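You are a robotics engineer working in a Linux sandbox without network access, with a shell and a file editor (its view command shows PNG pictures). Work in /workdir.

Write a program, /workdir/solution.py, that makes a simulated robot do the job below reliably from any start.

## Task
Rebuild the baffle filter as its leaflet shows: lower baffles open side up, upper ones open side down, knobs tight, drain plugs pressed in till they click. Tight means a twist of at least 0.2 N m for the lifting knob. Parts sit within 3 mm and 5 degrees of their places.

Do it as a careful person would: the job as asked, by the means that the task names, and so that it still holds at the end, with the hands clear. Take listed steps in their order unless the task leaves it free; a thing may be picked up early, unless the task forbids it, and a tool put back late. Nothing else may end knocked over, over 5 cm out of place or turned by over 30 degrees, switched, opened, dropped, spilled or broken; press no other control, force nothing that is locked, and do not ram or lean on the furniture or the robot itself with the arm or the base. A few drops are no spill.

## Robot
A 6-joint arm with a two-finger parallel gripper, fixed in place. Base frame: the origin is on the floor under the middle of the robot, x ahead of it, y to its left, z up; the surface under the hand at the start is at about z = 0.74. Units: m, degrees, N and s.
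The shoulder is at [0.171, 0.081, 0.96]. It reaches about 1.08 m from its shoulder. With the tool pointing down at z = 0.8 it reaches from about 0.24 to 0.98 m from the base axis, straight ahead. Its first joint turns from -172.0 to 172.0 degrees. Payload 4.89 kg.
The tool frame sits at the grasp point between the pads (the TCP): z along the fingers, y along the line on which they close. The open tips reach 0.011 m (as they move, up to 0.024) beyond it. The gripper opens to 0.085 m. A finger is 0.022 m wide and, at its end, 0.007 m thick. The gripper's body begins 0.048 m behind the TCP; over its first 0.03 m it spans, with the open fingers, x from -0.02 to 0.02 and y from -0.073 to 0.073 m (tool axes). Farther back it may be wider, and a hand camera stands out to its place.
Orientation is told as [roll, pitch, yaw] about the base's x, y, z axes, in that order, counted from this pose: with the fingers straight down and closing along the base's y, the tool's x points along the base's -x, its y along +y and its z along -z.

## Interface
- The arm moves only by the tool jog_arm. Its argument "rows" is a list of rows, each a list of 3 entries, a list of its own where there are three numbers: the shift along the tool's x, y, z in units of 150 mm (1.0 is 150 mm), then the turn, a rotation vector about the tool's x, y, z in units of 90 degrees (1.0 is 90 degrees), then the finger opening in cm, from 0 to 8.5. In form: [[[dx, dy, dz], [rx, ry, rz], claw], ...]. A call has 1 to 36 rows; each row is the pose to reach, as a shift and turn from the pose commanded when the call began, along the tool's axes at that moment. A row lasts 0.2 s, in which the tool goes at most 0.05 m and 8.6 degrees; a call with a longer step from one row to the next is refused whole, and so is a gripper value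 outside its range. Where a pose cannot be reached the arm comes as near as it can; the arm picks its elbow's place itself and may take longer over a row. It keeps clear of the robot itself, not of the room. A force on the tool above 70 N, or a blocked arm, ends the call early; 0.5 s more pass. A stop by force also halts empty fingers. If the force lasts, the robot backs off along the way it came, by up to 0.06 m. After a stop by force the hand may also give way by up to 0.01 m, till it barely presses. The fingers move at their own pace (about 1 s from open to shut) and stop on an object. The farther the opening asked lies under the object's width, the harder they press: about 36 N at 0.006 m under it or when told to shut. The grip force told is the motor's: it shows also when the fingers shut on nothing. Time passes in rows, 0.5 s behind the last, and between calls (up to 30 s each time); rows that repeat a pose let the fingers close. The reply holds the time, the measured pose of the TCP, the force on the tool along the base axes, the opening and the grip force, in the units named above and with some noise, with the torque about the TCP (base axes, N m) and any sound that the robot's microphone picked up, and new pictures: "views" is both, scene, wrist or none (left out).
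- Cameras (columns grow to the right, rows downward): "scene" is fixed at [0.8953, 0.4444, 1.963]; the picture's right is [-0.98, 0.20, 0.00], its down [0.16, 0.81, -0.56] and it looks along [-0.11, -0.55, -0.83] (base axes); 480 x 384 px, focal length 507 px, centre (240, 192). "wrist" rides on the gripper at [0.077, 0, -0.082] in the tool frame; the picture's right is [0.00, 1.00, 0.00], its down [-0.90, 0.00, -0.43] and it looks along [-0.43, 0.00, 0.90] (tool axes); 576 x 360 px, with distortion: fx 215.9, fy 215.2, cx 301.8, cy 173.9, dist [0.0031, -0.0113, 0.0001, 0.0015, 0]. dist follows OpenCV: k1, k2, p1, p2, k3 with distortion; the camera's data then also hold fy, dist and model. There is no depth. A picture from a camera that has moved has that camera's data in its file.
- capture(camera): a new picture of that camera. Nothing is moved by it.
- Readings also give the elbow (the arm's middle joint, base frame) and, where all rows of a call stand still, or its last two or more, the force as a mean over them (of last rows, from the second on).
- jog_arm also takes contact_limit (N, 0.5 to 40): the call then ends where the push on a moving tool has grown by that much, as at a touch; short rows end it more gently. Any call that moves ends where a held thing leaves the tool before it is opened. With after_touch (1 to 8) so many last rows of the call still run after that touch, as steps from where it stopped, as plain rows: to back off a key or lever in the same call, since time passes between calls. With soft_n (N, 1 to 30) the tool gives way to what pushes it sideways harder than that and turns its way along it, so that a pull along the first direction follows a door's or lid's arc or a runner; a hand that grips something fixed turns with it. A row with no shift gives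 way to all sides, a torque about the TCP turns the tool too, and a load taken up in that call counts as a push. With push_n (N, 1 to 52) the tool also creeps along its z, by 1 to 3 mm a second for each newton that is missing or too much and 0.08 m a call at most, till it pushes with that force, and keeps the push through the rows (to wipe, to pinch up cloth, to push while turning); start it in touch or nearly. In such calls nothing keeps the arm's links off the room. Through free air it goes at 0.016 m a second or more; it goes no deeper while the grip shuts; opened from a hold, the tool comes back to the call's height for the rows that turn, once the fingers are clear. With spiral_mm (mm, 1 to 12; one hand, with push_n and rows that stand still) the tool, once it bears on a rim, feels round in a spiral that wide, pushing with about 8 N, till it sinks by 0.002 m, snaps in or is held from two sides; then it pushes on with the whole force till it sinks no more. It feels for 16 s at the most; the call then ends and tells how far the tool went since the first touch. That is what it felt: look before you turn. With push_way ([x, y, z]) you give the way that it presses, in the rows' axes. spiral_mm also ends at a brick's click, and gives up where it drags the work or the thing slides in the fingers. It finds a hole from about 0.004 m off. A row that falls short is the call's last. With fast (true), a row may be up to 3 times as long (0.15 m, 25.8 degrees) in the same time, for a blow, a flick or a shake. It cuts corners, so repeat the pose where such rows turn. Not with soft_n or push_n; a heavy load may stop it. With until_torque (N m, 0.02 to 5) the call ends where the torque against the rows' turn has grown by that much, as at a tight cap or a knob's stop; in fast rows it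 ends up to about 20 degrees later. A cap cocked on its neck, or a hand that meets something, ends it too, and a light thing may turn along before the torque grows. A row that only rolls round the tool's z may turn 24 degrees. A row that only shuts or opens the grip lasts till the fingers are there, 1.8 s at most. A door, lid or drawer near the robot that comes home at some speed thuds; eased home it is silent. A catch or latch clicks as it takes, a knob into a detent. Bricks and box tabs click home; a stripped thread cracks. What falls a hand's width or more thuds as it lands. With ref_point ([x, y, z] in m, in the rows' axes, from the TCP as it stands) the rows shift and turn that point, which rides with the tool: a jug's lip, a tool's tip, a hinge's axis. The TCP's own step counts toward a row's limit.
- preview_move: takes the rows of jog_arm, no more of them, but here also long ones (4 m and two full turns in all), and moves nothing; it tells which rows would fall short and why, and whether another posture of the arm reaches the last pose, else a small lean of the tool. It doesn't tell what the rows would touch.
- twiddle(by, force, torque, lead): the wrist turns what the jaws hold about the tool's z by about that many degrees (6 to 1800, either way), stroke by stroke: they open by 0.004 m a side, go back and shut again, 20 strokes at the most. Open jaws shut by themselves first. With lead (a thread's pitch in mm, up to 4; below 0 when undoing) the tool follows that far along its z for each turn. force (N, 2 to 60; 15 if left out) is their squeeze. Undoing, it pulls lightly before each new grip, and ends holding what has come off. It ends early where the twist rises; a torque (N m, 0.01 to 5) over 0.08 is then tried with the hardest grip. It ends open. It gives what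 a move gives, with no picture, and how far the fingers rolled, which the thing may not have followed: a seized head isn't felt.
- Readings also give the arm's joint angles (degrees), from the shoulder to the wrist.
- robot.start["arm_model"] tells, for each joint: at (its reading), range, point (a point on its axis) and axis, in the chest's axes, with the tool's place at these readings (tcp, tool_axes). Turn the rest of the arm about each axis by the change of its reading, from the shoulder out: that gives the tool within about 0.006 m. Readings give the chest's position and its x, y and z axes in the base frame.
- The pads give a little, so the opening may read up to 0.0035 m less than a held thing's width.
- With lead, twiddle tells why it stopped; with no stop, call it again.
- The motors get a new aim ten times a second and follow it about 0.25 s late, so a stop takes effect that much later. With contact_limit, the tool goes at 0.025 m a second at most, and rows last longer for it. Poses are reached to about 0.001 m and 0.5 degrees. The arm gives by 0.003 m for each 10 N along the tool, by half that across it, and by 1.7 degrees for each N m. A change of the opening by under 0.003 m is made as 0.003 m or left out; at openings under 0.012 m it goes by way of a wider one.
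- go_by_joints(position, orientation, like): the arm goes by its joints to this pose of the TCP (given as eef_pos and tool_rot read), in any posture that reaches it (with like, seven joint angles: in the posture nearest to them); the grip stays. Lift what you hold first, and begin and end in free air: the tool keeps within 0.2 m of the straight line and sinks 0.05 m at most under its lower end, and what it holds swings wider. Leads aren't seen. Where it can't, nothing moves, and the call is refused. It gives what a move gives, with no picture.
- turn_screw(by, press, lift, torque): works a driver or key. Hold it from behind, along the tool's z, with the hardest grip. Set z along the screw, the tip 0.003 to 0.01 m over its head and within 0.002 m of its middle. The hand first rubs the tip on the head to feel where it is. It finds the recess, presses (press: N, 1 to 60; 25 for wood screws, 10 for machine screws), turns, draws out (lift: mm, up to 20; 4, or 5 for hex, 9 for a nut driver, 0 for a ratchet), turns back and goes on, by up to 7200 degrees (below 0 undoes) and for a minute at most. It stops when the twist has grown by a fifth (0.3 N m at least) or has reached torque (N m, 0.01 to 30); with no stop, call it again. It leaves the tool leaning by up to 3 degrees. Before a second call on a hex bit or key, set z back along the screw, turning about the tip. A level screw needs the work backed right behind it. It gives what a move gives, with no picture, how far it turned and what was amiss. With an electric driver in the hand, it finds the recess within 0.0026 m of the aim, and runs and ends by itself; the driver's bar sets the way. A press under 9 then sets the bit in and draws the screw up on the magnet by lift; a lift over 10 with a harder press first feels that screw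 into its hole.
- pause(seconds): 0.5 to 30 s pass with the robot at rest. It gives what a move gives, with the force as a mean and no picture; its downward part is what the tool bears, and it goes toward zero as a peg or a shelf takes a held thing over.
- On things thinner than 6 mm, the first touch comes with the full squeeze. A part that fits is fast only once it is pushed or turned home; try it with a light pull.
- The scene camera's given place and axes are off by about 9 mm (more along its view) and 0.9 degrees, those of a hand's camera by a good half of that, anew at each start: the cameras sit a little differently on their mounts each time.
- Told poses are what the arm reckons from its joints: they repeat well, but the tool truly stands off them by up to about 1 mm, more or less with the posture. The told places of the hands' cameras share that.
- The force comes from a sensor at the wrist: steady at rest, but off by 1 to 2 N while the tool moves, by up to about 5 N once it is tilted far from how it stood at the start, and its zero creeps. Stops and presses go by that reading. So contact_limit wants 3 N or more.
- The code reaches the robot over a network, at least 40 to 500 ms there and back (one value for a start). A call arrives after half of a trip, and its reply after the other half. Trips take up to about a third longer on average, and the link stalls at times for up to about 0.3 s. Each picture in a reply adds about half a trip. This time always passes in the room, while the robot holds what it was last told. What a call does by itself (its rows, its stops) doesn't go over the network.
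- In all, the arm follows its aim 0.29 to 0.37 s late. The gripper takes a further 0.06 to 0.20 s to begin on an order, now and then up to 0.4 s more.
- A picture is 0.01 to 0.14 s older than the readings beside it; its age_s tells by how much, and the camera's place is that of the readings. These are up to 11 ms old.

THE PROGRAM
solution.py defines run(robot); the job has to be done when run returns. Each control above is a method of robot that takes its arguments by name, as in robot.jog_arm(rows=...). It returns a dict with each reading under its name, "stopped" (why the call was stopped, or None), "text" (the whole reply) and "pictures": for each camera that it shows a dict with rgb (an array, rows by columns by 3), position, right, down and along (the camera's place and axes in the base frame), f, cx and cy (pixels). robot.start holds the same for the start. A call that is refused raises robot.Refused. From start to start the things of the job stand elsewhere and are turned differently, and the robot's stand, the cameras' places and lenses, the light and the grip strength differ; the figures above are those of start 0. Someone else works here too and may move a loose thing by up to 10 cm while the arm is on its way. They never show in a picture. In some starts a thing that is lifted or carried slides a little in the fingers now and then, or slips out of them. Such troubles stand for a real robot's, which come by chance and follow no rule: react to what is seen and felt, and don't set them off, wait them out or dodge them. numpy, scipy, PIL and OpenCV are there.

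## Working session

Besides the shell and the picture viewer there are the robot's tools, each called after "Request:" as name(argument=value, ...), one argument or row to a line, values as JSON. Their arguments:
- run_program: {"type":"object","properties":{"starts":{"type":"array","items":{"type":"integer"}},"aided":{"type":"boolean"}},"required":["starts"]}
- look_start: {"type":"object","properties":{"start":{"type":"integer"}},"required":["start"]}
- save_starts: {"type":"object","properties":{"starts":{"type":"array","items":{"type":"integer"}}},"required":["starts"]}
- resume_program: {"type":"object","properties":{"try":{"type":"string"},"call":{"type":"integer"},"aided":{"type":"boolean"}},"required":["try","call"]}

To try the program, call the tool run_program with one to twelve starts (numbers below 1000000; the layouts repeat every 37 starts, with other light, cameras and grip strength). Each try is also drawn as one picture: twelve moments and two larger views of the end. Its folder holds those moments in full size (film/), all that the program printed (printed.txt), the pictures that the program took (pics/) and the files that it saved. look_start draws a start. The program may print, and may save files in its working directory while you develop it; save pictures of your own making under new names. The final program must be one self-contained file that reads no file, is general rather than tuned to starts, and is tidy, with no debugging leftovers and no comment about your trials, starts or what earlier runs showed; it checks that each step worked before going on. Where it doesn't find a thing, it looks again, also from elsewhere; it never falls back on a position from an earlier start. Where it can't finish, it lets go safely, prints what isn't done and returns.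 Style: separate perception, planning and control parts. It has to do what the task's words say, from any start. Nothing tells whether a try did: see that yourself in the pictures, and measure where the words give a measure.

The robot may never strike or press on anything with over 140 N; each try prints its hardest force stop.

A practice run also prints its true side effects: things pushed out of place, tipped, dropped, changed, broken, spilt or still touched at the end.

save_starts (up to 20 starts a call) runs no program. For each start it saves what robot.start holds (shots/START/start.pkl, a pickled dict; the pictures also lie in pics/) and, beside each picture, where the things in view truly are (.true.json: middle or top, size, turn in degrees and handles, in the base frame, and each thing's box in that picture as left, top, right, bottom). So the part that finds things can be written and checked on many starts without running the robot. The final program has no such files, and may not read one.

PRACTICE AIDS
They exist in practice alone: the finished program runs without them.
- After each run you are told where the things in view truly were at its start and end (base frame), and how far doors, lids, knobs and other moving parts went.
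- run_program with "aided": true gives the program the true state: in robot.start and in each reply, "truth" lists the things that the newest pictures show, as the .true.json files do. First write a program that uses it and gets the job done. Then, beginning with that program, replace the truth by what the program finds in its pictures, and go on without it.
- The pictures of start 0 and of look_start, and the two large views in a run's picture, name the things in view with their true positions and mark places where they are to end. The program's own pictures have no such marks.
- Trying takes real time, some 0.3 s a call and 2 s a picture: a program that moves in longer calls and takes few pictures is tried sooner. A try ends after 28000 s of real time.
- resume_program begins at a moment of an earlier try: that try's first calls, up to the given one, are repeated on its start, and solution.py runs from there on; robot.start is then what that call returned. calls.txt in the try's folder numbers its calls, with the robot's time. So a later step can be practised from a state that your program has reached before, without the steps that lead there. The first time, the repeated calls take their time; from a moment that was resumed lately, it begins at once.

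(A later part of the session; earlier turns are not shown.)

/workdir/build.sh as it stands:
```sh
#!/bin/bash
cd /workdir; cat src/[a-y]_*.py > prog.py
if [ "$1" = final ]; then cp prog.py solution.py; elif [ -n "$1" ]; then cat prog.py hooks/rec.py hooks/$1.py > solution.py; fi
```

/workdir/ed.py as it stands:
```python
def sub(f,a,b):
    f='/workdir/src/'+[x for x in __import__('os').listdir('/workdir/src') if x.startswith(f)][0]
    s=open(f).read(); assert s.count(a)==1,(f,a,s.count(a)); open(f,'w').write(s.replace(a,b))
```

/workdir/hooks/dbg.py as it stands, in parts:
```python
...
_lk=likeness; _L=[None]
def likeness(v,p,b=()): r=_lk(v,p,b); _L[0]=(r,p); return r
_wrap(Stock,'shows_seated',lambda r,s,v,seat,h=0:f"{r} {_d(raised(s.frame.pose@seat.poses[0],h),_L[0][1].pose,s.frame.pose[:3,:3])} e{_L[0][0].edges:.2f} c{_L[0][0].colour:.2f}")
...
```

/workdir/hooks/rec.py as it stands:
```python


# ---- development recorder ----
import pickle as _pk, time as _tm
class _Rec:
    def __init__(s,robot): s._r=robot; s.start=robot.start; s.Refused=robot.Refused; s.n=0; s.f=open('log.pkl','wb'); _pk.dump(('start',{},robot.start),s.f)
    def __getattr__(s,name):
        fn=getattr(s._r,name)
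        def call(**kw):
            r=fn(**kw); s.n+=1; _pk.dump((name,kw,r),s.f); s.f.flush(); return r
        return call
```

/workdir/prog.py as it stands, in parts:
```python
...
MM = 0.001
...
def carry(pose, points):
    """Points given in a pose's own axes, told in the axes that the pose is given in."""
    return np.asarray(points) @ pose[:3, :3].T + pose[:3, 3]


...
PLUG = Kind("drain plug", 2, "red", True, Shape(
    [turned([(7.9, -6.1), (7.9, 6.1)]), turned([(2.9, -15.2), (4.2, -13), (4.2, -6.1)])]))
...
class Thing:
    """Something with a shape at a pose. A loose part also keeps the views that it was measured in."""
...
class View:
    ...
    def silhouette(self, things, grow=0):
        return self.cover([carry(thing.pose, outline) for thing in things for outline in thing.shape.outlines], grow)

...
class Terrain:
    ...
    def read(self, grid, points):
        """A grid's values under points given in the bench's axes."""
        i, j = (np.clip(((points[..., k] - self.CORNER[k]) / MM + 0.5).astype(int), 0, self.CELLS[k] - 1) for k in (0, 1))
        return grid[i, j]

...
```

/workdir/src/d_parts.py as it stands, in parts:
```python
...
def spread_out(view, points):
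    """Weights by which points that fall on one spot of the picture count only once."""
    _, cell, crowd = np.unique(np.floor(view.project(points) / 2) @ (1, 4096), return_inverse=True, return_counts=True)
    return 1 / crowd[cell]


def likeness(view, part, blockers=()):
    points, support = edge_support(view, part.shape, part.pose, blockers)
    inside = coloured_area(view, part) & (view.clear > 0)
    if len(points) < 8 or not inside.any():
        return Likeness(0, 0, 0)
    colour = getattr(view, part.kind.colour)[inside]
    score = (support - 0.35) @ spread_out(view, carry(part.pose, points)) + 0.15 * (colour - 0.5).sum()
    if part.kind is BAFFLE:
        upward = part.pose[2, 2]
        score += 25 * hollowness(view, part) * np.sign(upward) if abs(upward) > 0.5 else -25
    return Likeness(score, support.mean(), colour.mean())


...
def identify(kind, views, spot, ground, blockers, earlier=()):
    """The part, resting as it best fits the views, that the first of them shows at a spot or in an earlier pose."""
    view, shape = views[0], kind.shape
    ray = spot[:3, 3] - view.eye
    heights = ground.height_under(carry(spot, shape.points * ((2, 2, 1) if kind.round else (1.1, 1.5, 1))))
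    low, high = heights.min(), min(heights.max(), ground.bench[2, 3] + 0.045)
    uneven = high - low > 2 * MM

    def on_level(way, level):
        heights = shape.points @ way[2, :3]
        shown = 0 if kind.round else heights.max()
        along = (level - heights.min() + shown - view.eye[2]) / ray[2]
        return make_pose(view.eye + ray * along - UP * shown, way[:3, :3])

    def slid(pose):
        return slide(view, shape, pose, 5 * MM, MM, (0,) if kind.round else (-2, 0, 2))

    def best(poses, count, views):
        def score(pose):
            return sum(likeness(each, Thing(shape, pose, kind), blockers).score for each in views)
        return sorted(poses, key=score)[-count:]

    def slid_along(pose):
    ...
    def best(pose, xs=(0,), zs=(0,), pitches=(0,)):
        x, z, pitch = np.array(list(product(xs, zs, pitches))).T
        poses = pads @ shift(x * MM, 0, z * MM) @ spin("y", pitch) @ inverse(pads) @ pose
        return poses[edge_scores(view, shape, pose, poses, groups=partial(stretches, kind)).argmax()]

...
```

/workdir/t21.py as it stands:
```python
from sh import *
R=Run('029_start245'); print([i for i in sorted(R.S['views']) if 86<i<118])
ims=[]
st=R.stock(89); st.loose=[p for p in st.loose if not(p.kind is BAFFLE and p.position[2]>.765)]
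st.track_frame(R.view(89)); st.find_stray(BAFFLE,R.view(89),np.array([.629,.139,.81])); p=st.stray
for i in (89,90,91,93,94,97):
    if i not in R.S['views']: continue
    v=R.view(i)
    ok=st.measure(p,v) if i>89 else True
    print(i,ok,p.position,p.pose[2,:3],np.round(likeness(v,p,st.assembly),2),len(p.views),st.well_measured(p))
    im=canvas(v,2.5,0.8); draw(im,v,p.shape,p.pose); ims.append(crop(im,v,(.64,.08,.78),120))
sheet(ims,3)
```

View /workdir/v/a.png

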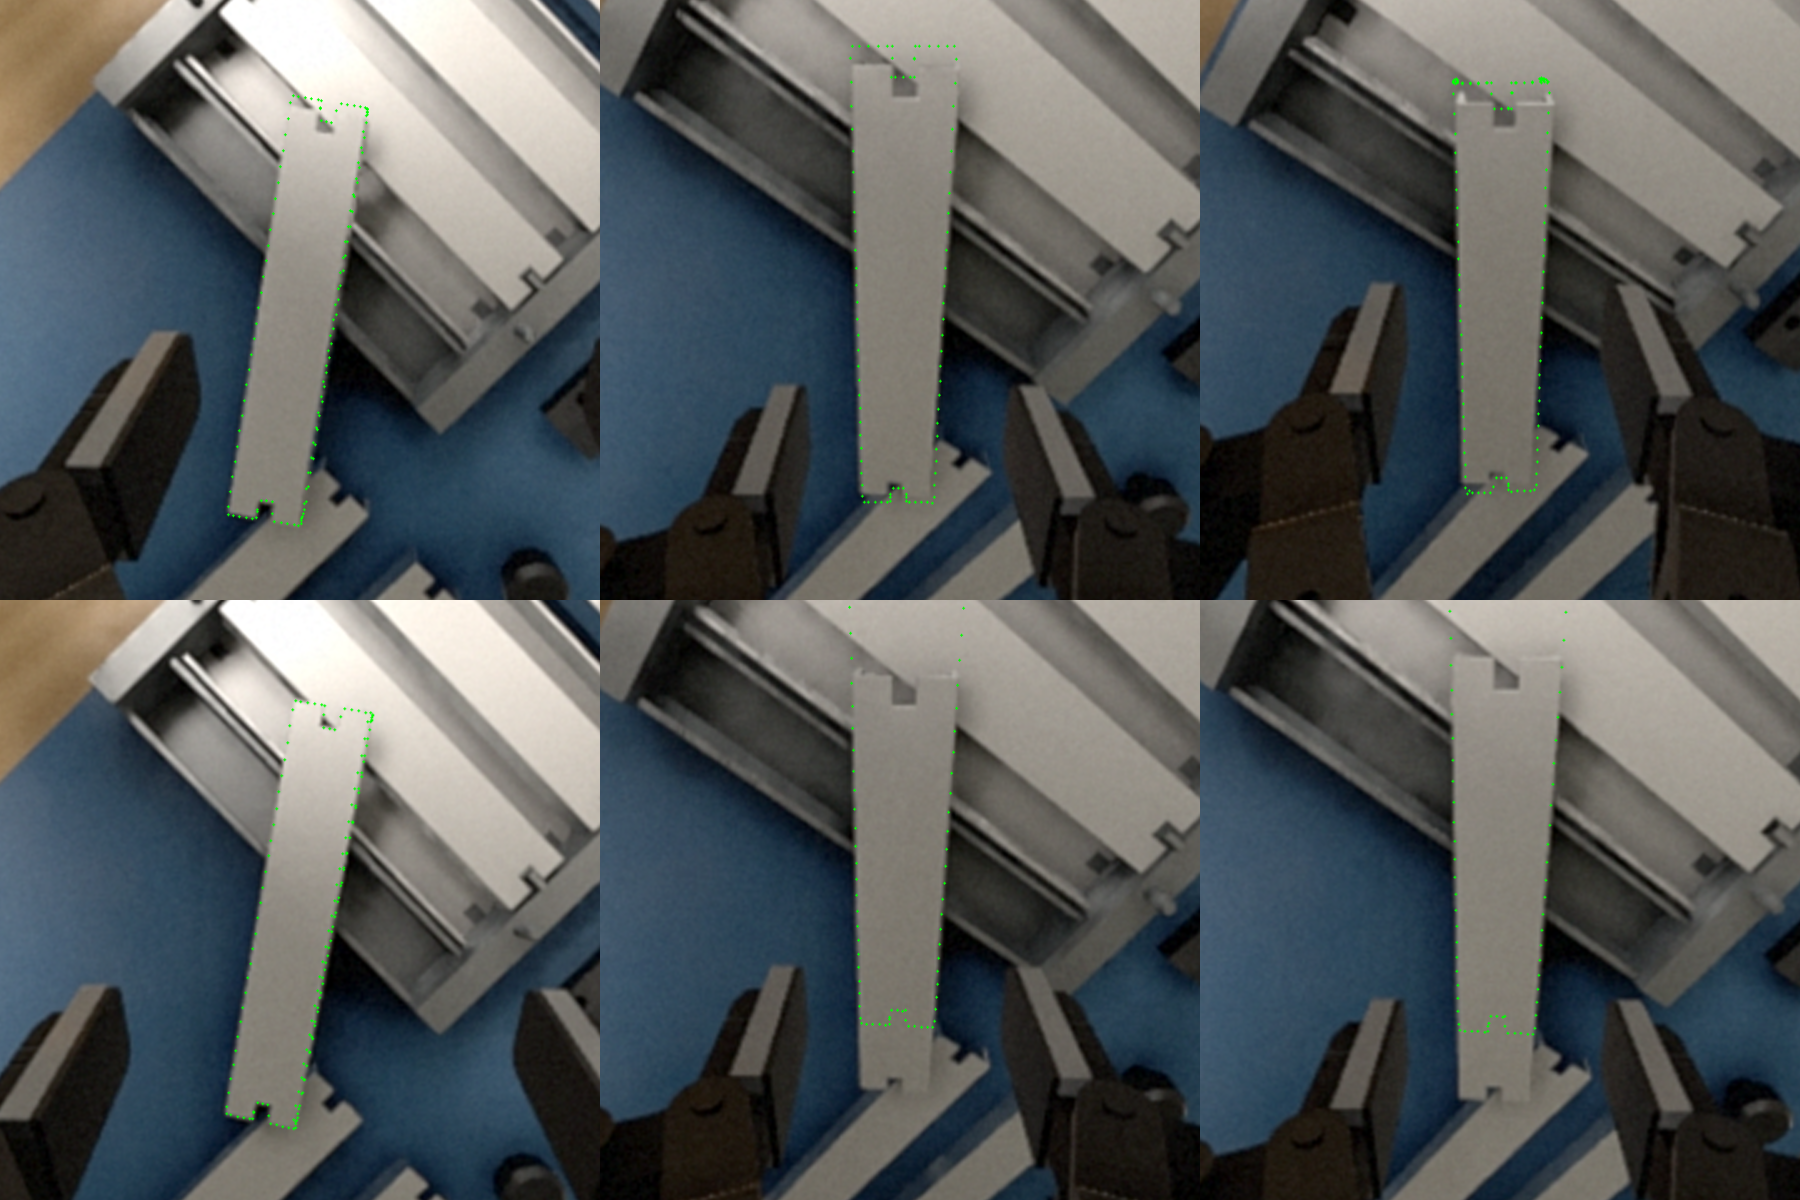

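```bash
cd /workdir; export OMP_NUM_THREADS=1 OPENBLAS_NUM_THREADS=1; cat > e.py <<'E'
from ed import sub
sub('d_','''def likeness(view, part, blockers=()):
    points, support''','''def likeness(view, part, blockers=(), backdrop=False):
    """`backdrop` masks known things; the right colour there says nothing for the part, though a wrong one speaks against it."""
    points, support''')
sub('d_','''    colour = getattr(view, part.kind.colour)[inside]
    score = (support - 0.35) @ spread_out(view, carry(part.pose, points)) + 0.15 * (colour - 0.5).sum()
''','''    colour = getattr(view, part.kind.colour)[inside]
    telling = np.minimum(colour - 0.5, (inside & np.logical_not(backdrop))[inside])
    score = (support - 0.35) @ spread_out(view, carry(part.pose, points)) + 0.15 * telling.sum()
''')
sub('d_','''    uneven = high - low > 2 * MM
''','''    uneven = high - low > 2 * MM
    backdrops = [kind is not PLUG and each.silhouette(blockers) for each in views]
''')
sub('d_','''    def best(poses, count, views):
        def score(pose):
            return sum(likeness(each, Thing(shape, pose, kind), blockers).score for each in views)
        return sorted(poses, key=score)[-count:]
''','''    def best(poses, count):
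        def score(pose):
            part = Thing(shape, pose, kind)
            return sum(likeness(each, part, blockers, backdrop).score for each, backdrop in zip(views, backdrops))
        return sorted(poses, key=score)[-count:]
''')
import re
s=open('src/d_parts.py').read(); s,n=re.subn(r', (\d), views\)',r', \1)',s); print(n); open('src/d_parts.py','w').write(s)
E
python3 e.py; ./build.sh; sed -i 's/def likeness(v,p,b=()): r=_lk(v,p,b)/def likeness(v,p,*b): r=_lk(v,p,*b)/' hooks/dbg.py; python3 t21.py | cut -c1-210; cat t11.py t16.py | cut -c1-200; ls v/state_*
```

```text
6
[89, 90, 91, 93, 94, 96, 97, 103, 104, 105, 107, 108, 114, 115, 116]
89 True [0.6459 0.0723 0.7777] [ 0.0931  0.0782 -0.9926] [438.04   0.7    1.  ] 1 False
90 True [0.6458 0.0726 0.7775] [ 0.0944  0.1039 -0.9901] [508.52   0.56   1.  ] 2 True
91 True [0.6457 0.0728 0.7775] [ 0.0943  0.1039 -0.9901] [449.41   0.73   1.  ] 3 True
93 True [0.6458 0.0727 0.7775] [ 0.0943  0.1039 -0.9901] [455.58   0.74   1.  ] 4 True
94 True [0.6454 0.0725 0.7777] [ 0.0931  0.0782 -0.9926] [501.28   0.77   1.  ] 1 False
97 True [0.6456 0.0727 0.7775] [ 0.0944  0.1039 -0.9901] [531.99   0.56   1.  ] 2 False
# survey regression: the survey views of recorded runs against the truth
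from dv import *
def surveyed(name):
    if name in SETS:
        cam,bench,fr,V,T=dataset(name); V=V[:12]
    else:
        R=Run(name); i=min(R.S['views']); st=R.stock(max(k for k in R.S['views'] if k<12)); bench,fr=st.bench,st.frame.pose
        V=[R.view(k) for k in sorted(R.S['views'])[:4]]; V=sorted(V,key=lambda view: abs(carry(inverse(bench), view.eye)[1])); T=true_bench(int(name.split('start')[1]))[2]
    st=Stock(bench,fr); t=time.time()
    for v in V: st.update(v)
    T=[x for x in T if x['name'] in NM.values()]; out=[]; used=set()
    for p in st.loose:
        c=[(np.linalg.norm((np.array(x['centre'])-p.position)[:2]),k) for k,x in enumerate(T) if x['name']==NM[p.kind]]
        d,k=min(c,default=(1,-1))
        if d>(.008 if p.kind.round else .004): out.append(f"EXTRA {p.kind.name[:6]}{np.round(p.position*1000).astype(int).tolist()} {d*1000:.0f}" if p.kind is not PLUG else '')
        else:
            used.add(k)
            if p.kind is BAFFLE and (p.pose[2,2]<0)!=(T[k]['tilt']>90): out.append('FLIP')
    out+=[f"MISS {x['name'][-6:]}{x['centre']}" for k,x in enumerate(T) if k not in used]
    print(name,len(st.loose),f'{time.time()-t:.0f}s',' '.join(out),flush=True)
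for name in sys.argv[1:] or ['014_start76','014_start82','015_start113','016_start96','016_start39','016_start71','017_start85','017_start75','017_start100']+SETS: surveyed(name)
from dv import *
name='022_start152'; cam,bench,fr,V,T=dataset(name); L=log(name)
st=true_stock(152); P=[p for p in st.loose if p.position[0]>1.05][0]; kin=Kinematics(L[0][2])
for i in (8,25,53,56,57,67,72,82,86,101,109,114,126,134,140):
    s=Stock(bench,fr); s.filled=SEATS[:5]; s.update(cam.view(L[i][2])); q=[p for p in s.loose if np.linalg.norm(p.position-P.position)<0.04]
    if not q: print(i,'none'); continue
    m=next_move(kin,s,tool_pose(L[i][2]),(),q,SEATS[5])
    print(i,np.round((q[0].position-P.position)*1000,1),round(angle_between(q[0].pose[:3,2],UP),1),m is not None)
v/state_012_start5.pkl
v/state_013_start5.pkl
v/state_014_start76.pkl
v/state_014_start82.pkl
v/state_015_start113.pkl
v/state_016_start39.pkl
v/state_016_start71.pkl
v/state_016_start96.pkl
v/state_017_start100.pkl
v/state_017_start75.pkl
v/state_017_start85.pkl
v/state_018_start91.pkl
v/state_020_start133.pkl
v/state_020_start135.pkl
v/state_025_start166.pkl
v/state_028_start246.pkl
v/state_029_start226.pkl
v/state_029_start238.pkl
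v/state_029_start245.pkl
```

```bash
cd /workdir; ls; wc -l src/*; cat build.sh
```

```text
build.sh
corr5.npy
dimframe.py
dimparts.py
dv.py
e.py
ed.py
explore_base.py
fitlib.py
framefit.pkl
framefit2.pkl
geo.py
hooks
mask5.npy
mkresume.py
mont.py
pics
prog.py
replay.py
runs
sh.py
shots
solution.py
src
start0
stats.py
t.py
t10.py
t11.py
t12.py
t13.py
t14.py
t15.py
t16.py
t17.py
t18.py
t19.py
t2.py
t20.py
t21.py
t3.py
t4.py
t5.py
t6.py
t7.py
t8.py
t9.py
tp.py
tq.py
v
   305 src/a_geometry.py
   313 src/b_view.py
   102 src/c_bench.py
   401 src/d_parts.py
   234 src/g_space.py
   260 src/h_moves.py
   133 src/m_control.py
   486 src/t_job.py
  2234 total
#!/bin/bash
cd /workdir; cat src/[a-y]_*.py > prog.py
if [ "$1" = final ]; then cp prog.py solution.py; elif [ -n "$1" ]; then cat prog.py hooks/rec.py hooks/$1.py > solution.py; fi
```

```bash
cd /workdir; cat src/a_geometry.py src/b_view.py
```

```text
"""Rebuilds the baffle filter: lower baffles, upper baffles, keeper bars, knobs, plugs.

The file has five parts:
  Geometry    rigid poses and the shapes of the parts, the bench and the hand
  Perception  finding the bench, the frame and the parts by fitting their edges to pictures
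  Planning    reach, clearance, grasps, places to set a part down and ways between them
  Control     the calls to the robot
  Job         the steps of the leaflet, each checked before the next

Lengths are in metres and angles in degrees; shapes are drawn in millimetres.
A pose is a 4 x 4 matrix in the base frame unless its name says otherwise.
"""
from collections import Counter, defaultdict, namedtuple
from contextlib import suppress
from copy import copy
from dataclasses import dataclass, replace
from functools import cached_property, lru_cache, partial
from itertools import product

import cv2
import numpy as np
from scipy.optimize import linprog
from scipy.spatial import ConvexHull
from scipy.spatial.transform import Rotation

# =====================================================================================
# Geometry
# =====================================================================================

MM = 0.001
UP = np.array([0.0, 0.0, 1.0])
FINGERS_DOWN = np.diag([-1.0, 1.0, -1.0, 1.0])


def make_pose(position=(0, 0, 0), axes=np.eye(3)):
    """A pose, or a stack of poses, from positions and axes."""
    position, axes = np.asarray(position, float), np.asarray(axes, float)
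    pose = np.zeros(np.broadcast_shapes(position.shape[:-1], axes.shape[:-2]) + (4, 4))
    pose[..., :3, :3], pose[..., :3, 3], pose[..., 3, 3] = axes, position, 1
    return pose


def shift(x=0.0, y=0.0, z=0.0):
    return make_pose(np.stack(np.broadcast_arrays(x, y, z), -1))


def spin(axis, degrees):
    vector = np.multiply.outer(degrees, np.eye(3)["xyz".index(axis)])
    return make_pose(axes=Rotation.from_rotvec(vector, degrees=True).as_matrix())


def inverse(pose):
    return np.linalg.inv(pose)


def carry(pose, points):
    """Points given in a pose's own axes, told in the axes that the pose is given in."""
    return np.asarray(points) @ pose[:3, :3].T + pose[:3, 3]


def unit(vectors):
    return vectors / np.maximum(np.linalg.norm(vectors, axis=-1, keepdims=True), 1e-12)


def dot(a, b):
    return (a * b).sum(-1)


def angle_between(a, b):
    return np.degrees(np.arccos(np.clip(dot(unit(a), unit(b)), -1, 1)))


def distance(a, b):
    return np.linalg.norm(a[..., :3, 3] - b[..., :3, 3], axis=-1)


def turn_between(a, b):
    cosine = (np.einsum("...ij,...ij", a[..., :3, :3], b[..., :3, :3]) - 1) / 2
    return np.degrees(np.arccos(np.clip(cosine, -1, 1)))


def heading(pose):
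    """The direction of a pose's x axis about the vertical."""
    return np.degrees(np.arctan2(pose[1, 0], pose[0, 0]))


def tool_pose(reading):
    axes = Rotation.from_euler("xyz", reading["tool_rot"], degrees=True).as_matrix()
    return make_pose(reading["eef_pos"], axes) @ FINGERS_DOWN


def nudged(pose, step):
    """The pose shifted by step[:3] and turned about its origin by step[3:] (radians)."""
    return make_pose(pose[:3, 3] + step[:3], Rotation.from_rotvec(step[3:]).as_matrix() @ pose[:3, :3])


def raised(pose, height):
    return shift(z=height) @ pose


def step_between(start, goal):
    """The step that nudges one pose into another."""
    turn = Rotation.from_matrix(goal[:3, :3] @ start[:3, :3].T).as_rotvec()
    return np.r_[goal[:3, 3] - start[:3, 3], turn]


def aligning(a, b):
    """The least rotation that brings direction a onto direction b."""
    return Rotation.from_rotvec(unit(np.cross(a, b)) * angle_between(a, b), degrees=True).as_matrix()


def level_grid(xs, ys):
    """Points that span a level rectangle."""
    return np.array([(x, y, 0) for x in np.linspace(*xs, 11) for y in np.linspace(*ys, 11)])


def box(x0, x1, y0, y1, z0, z1):
    return np.array(list(product((x0, x1), (y0, y1), (z0, z1))), float)


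def turned(profile, x=0.0, y=0.0, sides=20):
    """Corners of a body turned about an upright axis, from its (radius, height) profile."""
    angles = np.arange(sides) * 2 * np.pi / sides
    return np.array([(x + r * np.cos(a), y + r * np.sin(a), z) for r, z in profile for a in angles])


def with_twins(solids):
    """The solids and their copies, half a turn about z."""
    return [np.array(solid, float) * sign for solid in solids for sign in ((1, 1, 1), (-1, -1, 1))]


class Shape:
    """A union of convex solids, with sample points along the edges that a camera can see.

    Holes are drawn as solids too; they show their rim and hide nothing.
    """

    def __init__(self, solids, holes=(), spacing=1.5):
        pieces = [self._sample(np.asarray(corners) * MM, spacing * MM) for corners in (*solids, *holes)]
        bodies = pieces[:len(solids)]
        self.corners = [np.asarray(corners) * MM for corners in solids]
        self.outlines = [np.vstack([corners, edges[:, 0]]) for corners, (_, edges) in zip(self.corners, bodies)]
        self.planes = np.vstack([planes for planes, _ in bodies]).astype(np.float32)
        self.first_planes = np.cumsum([0] + [len(planes) for planes, _ in bodies[:-1]])
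        edges = [edges[~self._flush(edges)] for _, edges in bodies]
        for _, rim in pieces[len(solids):]:
            edges.append(rim[(np.abs(rim[:, 2:, 2]) > 0.99).any(1)])
        self.points, self.tangents, self.normals_a, self.normals_b = np.vstack(edges).transpose(1, 0, 2)
        self.creased = dot(self.normals_a, self.normals_b) < 0.85
        self.size = np.ptp(np.vstack(self.corners), axis=0)

    @staticmethod
    def _sample(corners, spacing):
        """The faces of a convex solid, and (point, tangent, normal, normal) along its edges."""
        hull = ConvexHull(corners)
        face = (hull.equations[:, :3] @ hull.equations[:, :3].T > 0.9995).argmax(1)
        samples = []
        for i, neighbours in enumerate(hull.neighbors):
            for opposite, j in enumerate(neighbours):
                if j > i and face[i] != face[j]:
                    a, b = corners[np.delete(hull.simplices[i], opposite)]
                    count = max(1, round((np.linalg.norm(b - a) / spacing) ** 0.7))
                    rest = (unit(b - a), hull.equations[i, :3], hull.equations[j, :3])
                    samples += [(a + (b - a) * (k + 0.5) / count, *rest) for k in range(count)]
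        return hull.equations[np.unique(face)], np.array(samples)

    def _flush(self, edges):
        """Which edge samples lie where two solids run smoothly into each other."""
        points, _, a, b = edges.transpose(1, 0, 2)
        flush = np.zeros(len(points), bool)
        for normal, other in ((a, b), (b, a)):
            outward = unit(other - normal * dot(normal, other)[:, None]) * 0.2 * MM
            above = points + normal * 0.05 * MM
            flush |= self.contains(above - outward) & ~self.contains(above + outward)
        return flush

    def apart(self, a, b):
        """How far the shape's points lie from themselves in two poses, at the most."""
        return np.linalg.norm(carry(a, self.points) - carry(b, self.points), axis=1).max()

    def contains(self, points):
        heights = points @ self.planes[:, :3].T + self.planes[:, 3]
        return (np.maximum.reduceat(heights, self.first_planes, axis=1) < 0).any(1)

    def hides(self, points, eye):
        """Which points this shape hides from the eye; both are in the shape's own axes."""
        normals, offsets = self.planes[:, :3].T, self.planes[:, 3] + 0.03 * MM
        near = (points + unit(eye - points) * 0.3 * MM).astype(np.float32) @ normals + offsets
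        fall = near - (eye.astype(np.float32) @ normals + offsets)
        crossing = near / np.where(np.abs(fall) < 1e-9, 1e-9, fall)
        enters = np.maximum.reduceat(np.where(fall > -1e-9, crossing, 0), self.first_planes, axis=1)
        leaves = np.minimum.reduceat(np.where(fall > -1e-9, 1, crossing), self.first_planes, axis=1)
        return (np.maximum(enters, 0) < np.minimum(leaves, 1)).any(1)

    def visible(self, eye):
        """Indices of the edge samples that show as outlines or creases from the eye."""
        a, b = (dot(eye - self.points, normals) > 0 for normals in (self.normals_a, self.normals_b))
        index = np.flatnonzero((a != b) | (self.creased & a))
        return index[~self.hides(self.points[index], eye)]


def frame_shape():
    """The frame: x along it, y across it, z up from its underside."""
    solids = [
        [(x, y, z) for x in (-164, 164) for y, z in ((86, 0), (102, 0), (102, 28), (88, 28), (86, 24))],
        box(-130.6, 130.6, 66, 86, 0, 6),
        [(x, y, z) for y in (-86, 86) for x, z in ((130.6, 0), (135, 0), (135, 22), (132.6, 22), (130.6, 16.5))],
        box(160.6, 164, -86, 86, 0, 22),
        box(135, 160.6, -86, 86, 0, 3),
        turned([(9.15, 3), (9.15, 22)], x=147.4),
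        turned([(2.95, 28), (2.95, 50)], y=94, sides=10),
    ]
    for x in (-110, 110):
        solids.append(turned([(2.9, 28), (2.9, 40), (1.9, 42)], x, 94, sides=10))
    for x in range(-92, 93, 46):
        post, tab = ((7.15, 6), (7.15, 20), (5.15, 26)), ((2.7, 26), (1.3, 32))
        for start, profile in ((72, post), (79, tab)):
            solids.append([(x + side * w, y, z) for side in (-1, 1) for y in (start, 86) for w, z in profile])
    return Shape(with_twins(solids), with_twins([turned([(5.45, 19), (5.45, 22)], x=147.4)]), spacing=2.5)


FRAME = frame_shape()

# The bench: x toward the leaflet, y to the left, z up from the middle of the mat's top.
MAT_SIZE = np.array([359, 878]) * MM
MAT_THICKNESS = 10 * MM
TABLE_HEIGHT = 0.74
TABLE_FRONT, BACK_WALL, RIGHT_WALL, TABLE_LEFT = -0.44, 0.374, -0.62, 0.60
TABLE_MIDDLE = np.array([TABLE_FRONT + BACK_WALL, RIGHT_WALL + TABLE_LEFT]) / 2
TABLE_SIZE = np.array([BACK_WALL - TABLE_FRONT, TABLE_LEFT - RIGHT_WALL])
MAT = Shape([box(-179.5, 179.5, -439, 439, -10, 0)])
HOLDERS = Shape([turned([(2.5, 0), (2.5, 9)], 148.5, y, sides=8) for y in (-226, -276)]
                + [turned([(7.5, 0), (7.5, 12)], 148.5, y, sides=12) for y in (-336, -386)])
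LEAFLET_FOOT, LEAFLET_SIDE, LEAFLET_SLOPE = 0.192, 0.213, 1.83
LEAFLET = Shape([[(x, y, z) for y in (-215, 215) for x, z in ((192, -10), (335, 260), (374, 260), (374, -10))]], spacing=9)

Kind = namedtuple("Kind", "name count colour round shape")

# Each part has its origin where it is held, and z up as it finally sits; a baffle opens toward z.
BAFFLE = Kind("baffle", 11, "pale", False, Shape(
    with_twins([box(-85, 85, 13.7, 15, -7, 7), box(-85, 85, 3.25, 13.7, -7, -5.7)])
    + [box(-77, 77, -3.25, 3.25, -7, -5.7)]))
BAR = Kind("keeper bar", 2, "dull", False, Shape(
    [box(-128, 128, -14.8, 14.8, -5.4, 5.4)],
    [turned([(3.65, 2), (3.65, 5.4)], x, 7.7, sides=16) for x in (-110, 0, 110)]))
KNOB = Kind("knob", 2, "dark", True, Shape(
    [turned([(11, -8.5), (13.7, -6), (13.7, 6), (11, 9)]), turned([(6.3, -18), (6.3, -8.5)])],
    [turned([(3.4, -18), (3.4, -15)], sides=16)]))
PLUG = Kind("drain plug", 2, "red", True, Shape(
    [turned([(7.9, -6.1), (7.9, 6.1)]), turned([(2.9, -15.2), (4.2, -13), (4.2, -6.1)])]))
MAY_GLARE = (BAR, KNOB)    # these look pale where they mirror a lamp


@dataclass(eq=False)
class Thing:
    """Something with a shape at a pose. A loose part also keeps the views that it was measured in."""
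    shape: Shape
    pose: np.ndarray
    kind: Kind = None
    views: tuple = ()

    @property
    def position(self):
        return self.pose[:3, 3]

    def hides(self, points, eye):
        into = inverse(self.pose)
        return self.shape.hides(carry(into, points), carry(into, eye))


FULLY_OPEN = 85 * MM


def tip_depth(opening):
    """How far the fingertips stand out beyond the TCP at this opening."""
    return np.sqrt(0.0575 ** 2 - (opening / 2 - 0.0057) ** 2) - 0.033


def finger_solids(opening):
    """Pads and linkages of both fingers in the tool's axes (mm)."""
    face, tip = opening / 2 / MM, tip_depth(opening) / MM
    swing = np.arcsin(0.037 / 0.0575) - np.arcsin((opening / 2 - 0.0057) / 0.0575)
    knuckle = np.array([30.6 + 31.5 * np.cos(swing), -87.3 + 31.5 * np.sin(swing)])

    def slab(half_width, outline):
        return [(x, y, z) for x in (-half_width, half_width) for y, z in outline]

    return with_twins([
        box(-11, 11, face, face + 7.5, tip - 37.5, tip),
        slab(11, [(face + 7.5, tip - 16), (face + 13, tip - 22), (face + 15, tip - 40), (face, tip - 40)]),
        slab(14, [(face + 2, tip - 39), (face + 28, tip - 45), (knuckle[0] + 8, knuckle[1] + 3),
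                  (knuckle[0] + 6, knuckle[1] - 8), (25, -90)]),
        slab(19.5, [(face + 1, tip - 43), (face + 12, tip - 39), (20, -80), (7, -76)]),
    ])


PALM = [turned([(34, -62), (41, -92), (41, -185)], sides=16)]
KNUCKLES = [box(-20, 20, -22, 22, -90, -48)]
HAND_CAMERA = [box(56, 108, -24, 24, -118, -68), box(35, 70, -10, 10, -128, -95)]
HAND_BLOCK = [box(-66, -35, -20, 20, -132, -84)]


@lru_cache(maxsize=None)
def hand_shape(opening_mm):
    return Shape(finger_solids(opening_mm * MM) + PALM, spacing=6)


# =====================================================================================
# Perception
# =====================================================================================

MAT_WARMTH, WOOD_WARMTH = -0.66, 0.52    # log(red / blue) of mat and table; the parts are near 0


def told_camera(picture):
    left, _, right = np.linalg.svd(np.stack([picture[axis] for axis in ("right", "down", "along")], 1))
    return make_pose(picture["position"], left @ right)


class View:
    """A picture with the pose of its camera. A wrist view also knows the hand in front of the lens."""

    def __init__(self, picture, camera, hand=None):
        self.rgb, self.camera, self.hand = picture["rgb"], camera, hand
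        self.focal = np.array([picture["f"], picture.get("fy", picture["f"])])
        self.centre = np.array([picture["cx"], picture["cy"]]) - 0.5
        self.distortion = np.array(picture.get("dist", np.zeros(5)), float)
        self.hand_margin, self.taken = 4, np.zeros(self.rgb.shape[:2], np.float32)

    @property
    def eye(self):
        return self.camera[:3, 3]

    def move_camera(self, camera, hand_margin=4):
        self.camera, self.hand_margin = camera, hand_margin
        self.__dict__.pop("clear", None)

    def project(self, points):
        """Pixels of points in the base frame; what the lens cannot see lands far outside."""
        local = (points - self.eye) @ self.camera[:3, :3]
        depth = np.maximum(local[..., 2], 1e-4)
        x, y = local[..., 0] / depth, local[..., 1] / depth
        k1, k2, p1, p2, k3 = self.distortion
        r2 = x * x + y * y
        inner = np.minimum(r2, 3.5)
        gain = 1 + inner * (k1 + inner * (k2 + inner * k3))
        u = x * gain + 2 * p1 * x * y * inner / np.maximum(r2, 1e-12) + p2 * (inner + 2 * np.minimum(x * x, 3.5))
        v = y * gain + 2 * p2 * x * y * inner / np.maximum(r2, 1e-12) + p1 * (inner + 2 * np.minimum(y * y, 3.5))
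        return np.clip(np.stack([u, v], -1) * self.focal + self.centre, -5000, 5000)

    def sample(self, image, pixels):
        """An image of this view's size, read at a table of pixels."""
        pixels = pixels.astype(np.float32)
        return cv2.remap(image, pixels[..., 0], pixels[..., 1], cv2.INTER_LINEAR)

    def shows(self, pixels):
        """Which pixels lie inside the picture and clear of the hand."""
        return self.sample(self.clear, pixels[None])[0] > 0.99 if len(pixels) else np.zeros(0, bool)

    def without(self, things):
        """The same view, with the edges of these things marked as taken so that no other thing is matched to them."""
        taken = np.zeros(self.taken.shape, np.uint8)
        for thing in things:
            _, pixels, along = edges_in_sight(self, thing.shape, thing.pose, [other for other in things if other is not thing])
            strokes = np.round(np.stack([pixels - 4 * along, pixels + 4 * along], 1) * 8).astype(np.int32)
            cv2.polylines(taken, list(strokes), False, 1, thickness=2, shift=3)
        view = copy(self)
        view.taken = taken.astype(np.float32)
        return view

    def cover(self, solids, grow=0):
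        """The mask of convex solids, each given by points on it."""
        mask = np.zeros(self.rgb.shape[:2], np.uint8)
        for points in solids:
            points = points[(points - self.eye) @ self.camera[:3, 2] > 5 * MM]
            if len(points) > 2:
                hull = cv2.convexHull(np.round(self.project(points) * 8).astype(np.int32))
                cv2.fillConvexPoly(mask, hull, 1, shift=3)
        disc = cv2.getStructuringElement(cv2.MORPH_ELLIPSE, (2 * grow + 1, 2 * grow + 1))
        return cv2.dilate(mask, disc) > 0

    def silhouette(self, things, grow=0):
        return self.cover([carry(thing.pose, outline) for thing in things for outline in thing.shape.outlines], grow)

    @cached_property
    def clear(self):
        clear = np.zeros(self.rgb.shape[:2], np.float32)
        clear[3:-3, 3:-3] = 1
        if self.hand is not None:
            clear[self.silhouette([self.hand], self.hand_margin)] = 0
        return clear

    @cached_property
    def smooth(self):
        """The picture on a scale that gives dark and bright edges a like weight."""
        return 10 * np.sqrt(cv2.GaussianBlur(self.rgb.astype(np.float32), (0, 0), 0.7) + 10)

    @cached_property
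    def grain(self):
        slope = np.linalg.norm(self.smooth[:, 1:] - self.smooth[:, :-1], axis=2)
        return float(np.median(slope))

    @cached_property
    def slopes(self):
        """Products xx, 2xy and yy of the picture's slopes, in units of its grain."""
        x, y = (cv2.Sobel(self.smooth, -1, *order, scale=1 / 8 / self.grain) for order in ((1, 0), (0, 1)))
        return np.dstack([dot(x, x), 2 * dot(x, y), dot(y, y)])

    @cached_property
    def logs(self):
        return np.log(cv2.GaussianBlur(self.rgb.astype(np.float32), (0, 0), 0.9) + 6)

    @cached_property
    def warmth(self):
        """Red over blue with the colour cast taken out: -1 on the mat, 0 on grey, 1 on the table."""
        warmth = self.logs[..., 0] - self.logs[..., 2]
        few = warmth[::4, ::4]
        casts = np.r_[few[few < MAT_WARMTH / 2] - MAT_WARMTH, few[few > WOOD_WARMTH / 2] - WOOD_WARMTH, 0]
        warmth = warmth - np.median(casts)
        return warmth / np.where(warmth < 0, -MAT_WARMTH, WOOD_WARMTH)

    @cached_property
    def grey(self):
        """How surely each pixel is neither mat nor table (0 to 1)."""
        return np.clip((0.7 - np.abs(self.warmth)) / 0.35, 0, 1)

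    @cached_property
    def red(self):
        """How surely each pixel is red (0 to 1)."""
        red, green, blue = self.logs.transpose(2, 0, 1)
        return np.clip((red - green - np.abs(green - blue) - 0.15) / 0.3, 0, 1)

    @cached_property
    def contrast(self):
        """How much brighter each pixel is than the mat or table around it (log)."""
        light, ground = self.logs.mean(2), (1 - self.grey) * self.clear + 1e-4
        return light - cv2.blur(light * ground, (61, 61)) / cv2.blur(ground, (61, 61))

    @cached_property
    def solid_grey(self):
        """Grey without the thin seam between mat and table."""
        return cv2.morphologyEx(self.grey, cv2.MORPH_OPEN, np.ones((5, 5), np.uint8))

    @cached_property
    def pale(self):
        return self.solid_grey * np.clip((self.contrast + 0.45) / 0.25, 0, 1)

    def darker_than(self, contrast):
        """How surely each pixel is a grey under this contrast, or too dark to have a colour."""
        grey = self.solid_grey * np.clip((contrast - self.contrast) / 0.25, 0, 1)
        return np.maximum(grey, np.clip((-self.contrast - 0.25) / 0.6, 0, 1)) * (1 - self.red)

    @cached_property
    def dull(self):
        return self.darker_than(0.85)

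    @cached_property
    def dark(self):
        return self.darker_than(0.5)


# Edge samples of a shape (own axes) with the picture edges found next to them.
Matches = namedtuple("Matches", "points pixels normals strength")

# What is known of a pose beforehand: spreads of shift and turn along the given axes.
Prior = namedtuple("Prior", "pose axes shift turn")


def edges_in_sight(view, shape, pose, blockers):
    """The edge samples that the view shows (own axes), their pixels and their directions in the picture."""
    index = shape.visible(carry(inverse(pose), view.eye))
    points = carry(pose, shape.points[index])
    pixels = view.project(points)
    along = view.project(points + shape.tangents[index] @ pose[:3, :3].T * 0.1 * MM) - pixels
    free = view.sample(view.taken, pixels[None])[0] < 0.5 if len(pixels) else True
    keep = np.flatnonzero(view.shows(pixels) & free & (np.linalg.norm(along, axis=1) > 0.01))
    for thing in blockers if len(keep) else ():
        keep = keep[~thing.hides(points[keep], view.eye)]
    return shape.points[index[keep]], pixels[keep], unit(along[keep])


def edge_scores(view, shape, pose, poses, blockers=(), groups=None):
    """For each of the poses near `pose`, how much picture edge lies under the shape's edges (0 to 1).

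    `groups` sorts edge samples into groups that are to count alike.
    """
    points, _, along = edges_in_sight(view, shape, pose, blockers)
    if not len(points):
        return np.zeros(len(poses))
    every = len(points) // 400 + 1
    points, (x, y) = points[::every], along[::every].T
    pixels = view.project(points @ poses[:, :3, :3].transpose(0, 2, 1) + poses[:, None, :3, 3])
    across = np.sqrt(np.abs(dot(view.sample(view.slopes, pixels), np.stack([y * y, -x * y, x * x], -1))))
    members = [np.ones(len(points))] if groups is None else groups(points)
    return np.mean([across / (across + 3) @ group / (group.sum() + 2) for group in members], axis=0)


def slide(view, shape, pose, span, stride, yaws=(0,), blockers=()):
    """The pose, shifted and turned in the level plane, that has the most picture edges under its own."""
    steps = np.arange(-(span // stride), span // stride + 1) * stride
    poses = np.array([nudged(pose, np.array([0, 0, 0, 0, 0, yaw])) for yaw in np.radians(yaws)])
    poses = (shift(steps[:, None], steps).reshape(-1, 1, 4, 4) @ poses).reshape(-1, 4, 4)
    scores = edge_scores(view, shape, pose, poses, blockers)
    return poses[scores.argmax()] if scores.any() else pose


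def match_edges(view, shape, pose, reach, blockers=()):
    """For each edge sample in sight, the most likely picture edge within reach (pixels) across it."""
    points, pixels, along = edges_in_sight(view, shape, pose, blockers)
    normals = along[:, ::-1] * (-1, 1)
    if not len(points):
        return Matches(points, pixels, normals, np.zeros(0))
    offsets = np.arange(-reach - 1, reach + 1.01, 0.5)
    across = pixels[:, None] + offsets[:, None] * normals[:, None]
    profile = sum(view.sample(view.smooth, across + side * along[:, None]) for side in (-1, 0, 1)) / 3
    slope = np.linalg.norm(profile[:, 2:] - profile[:, :-2], axis=2) / view.grain
    offsets, inner = offsets[2:-2], slope[:, 1:-1]
    peaks = (inner >= slope[:, :-2]) & (inner > slope[:, 2:])
    merit = peaks * np.sqrt(inner) * np.exp(-(offsets / reach) ** 2)
    best, rows = merit.argmax(1), np.arange(len(points))
    before, peak, after = (slope[rows, best + k] for k in range(3))
    found = offsets[best] + 0.25 * np.clip((before - after) / np.minimum(before - 2 * peak + after, -1e-6), -1, 1)
    strength = np.clip((peak - 1.3) / 2, 0, 1) * (merit.max(1) > 0)
    return Matches(points, pixels + normals * found[:, None], normals, strength)


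def edge_misses(view, matches, pose):
    """How far (pixels) each sample lies off its edge, and how that changes as the sample shifts."""
    points = carry(pose, matches.points)
    misses = dot(view.project(points) - matches.pixels, matches.normals)
    local = (points - view.eye) @ view.camera[:3, :3]
    pull = matches.normals * view.focal / local[:, 2:]
    slopes = np.c_[pull, -dot(pull, local[:, :2]) / local[:, 2]] @ view.camera[:3, :3].T
    return points, misses, slopes


def robust_weights(matches, misses, reach):
    return matches.strength / (1 + (3 * misses / reach) ** 2)


def prior_information(prior):
    axes = np.kron(np.eye(2), prior.axes)
    return axes @ np.diag(np.r_[np.array(prior.shift) * MM, np.radians(prior.turn)] ** -2.0) @ axes.T


def fit_pose(shape, views, prior, reaches=(4, 2.5, 1.5), blockers=(), start=None):
    """The pose that lays the shape's edges onto the pictures' edges."""
    pose, information = prior.pose if start is None else start, prior_information(prior)
    for reach in reaches:
        found = [(view, match_edges(view, shape, pose, reach, blockers)) for view in views]
        for _ in range(3):
            normal, pull = information.copy(), information @ step_between(pose, prior.pose)
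            for view, matches in found:
                points, misses, slopes = edge_misses(view, matches, pose)
                rows = np.c_[slopes, np.cross(points - pose[:3, 3], slopes)]
                weighted = rows.T * robust_weights(matches, misses, reach)
                normal, pull = normal + weighted @ rows, pull - weighted @ misses
            pose = nudged(pose, np.linalg.solve(normal, pull))
    return pose


def edge_support(view, shape, pose, blockers=()):
    """The edge samples in sight (own axes) and how well a picture edge bears each one out (0 to 1)."""
    matches = match_edges(view, shape, pose, 2, blockers)
    misses = edge_misses(view, matches, pose)[1]
    return matches.points, matches.strength * np.exp(-(misses / 1.1) ** 2)


class TopView:
    """A view redrawn as a map of one level plane."""

    def __init__(self, view, centre, half_size, cell):
        self.view, self.centre, self.cell = view, centre, cell
        x, y = (np.arange(-half, half, cell) for half in half_size)
        self.local = np.stack(np.broadcast_arrays(x[None], y[:, None], 0.0), -1)
        self.points = carry(centre, self.local)
        self.pixels = view.project(self.points)
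        self.seen = self.draw(view.clear) > 0.99

    def draw(self, image):
        return self.view.sample(image.astype(np.float32), self.pixels)

    def rectangle(self, size, yaw, radius):
        """A rectangle about the middle of a square stamp."""
        offsets = np.arange(-radius, radius + 1) * self.cell
        cos, sin = np.cos(np.radians(yaw)), np.sin(np.radians(yaw))
        along, across = offsets * cos + offsets[:, None] * sin, offsets[:, None] * cos - offsets * sin
        inside = np.minimum(size[0] / 2 - np.abs(along), size[1] / 2 - np.abs(across))
        return np.clip(inside / self.cell + 0.5, 0, 1).astype(np.float32)

    def search(self, evidence, layers, yaws):
        """Best score and yaw, cell by cell, of a stamp made of nested (size, weight) rectangles.

        Each weight is spread over the part of its rectangle that the one before leaves free.
        """
        radius = int(np.hypot(*layers[-1][0]) / 2 / self.cell) + 1
        best, best_yaw = np.full(evidence.shape, -np.inf), np.zeros(evidence.shape)
        for yaw in yaws:
            stamp, inner = 0, 0
            for size, weight in layers:
                outer = self.rectangle(size, yaw, radius)
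                stamp, inner = stamp + (outer - inner) * weight / (outer - inner).sum(), outer
            score = cv2.filter2D(evidence.astype(np.float32), -1, stamp, borderType=cv2.BORDER_CONSTANT)
            best_yaw[score > best] = yaw
            best = np.maximum(best, score)
        return best, best_yaw

    def best_pose(self, scores, yaws):
        cell = np.unravel_index(scores.argmax(), scores.shape)
        return self.centre @ shift(*self.local[cell]) @ spin("z", yaws[cell])

    def best_poses(self, scores, yaws, spacing, count, least):
        """So many of the best poses that score at least so much and lie this far apart along their own axes."""
        poses = []
        while len(poses) < count and scores.max() > least:
            poses.append(self.best_pose(scores, yaws))
            scores = scores * (np.abs(carry(inverse(poses[-1]), self.points)[..., :2]) > spacing).any(2)
        return poses
```

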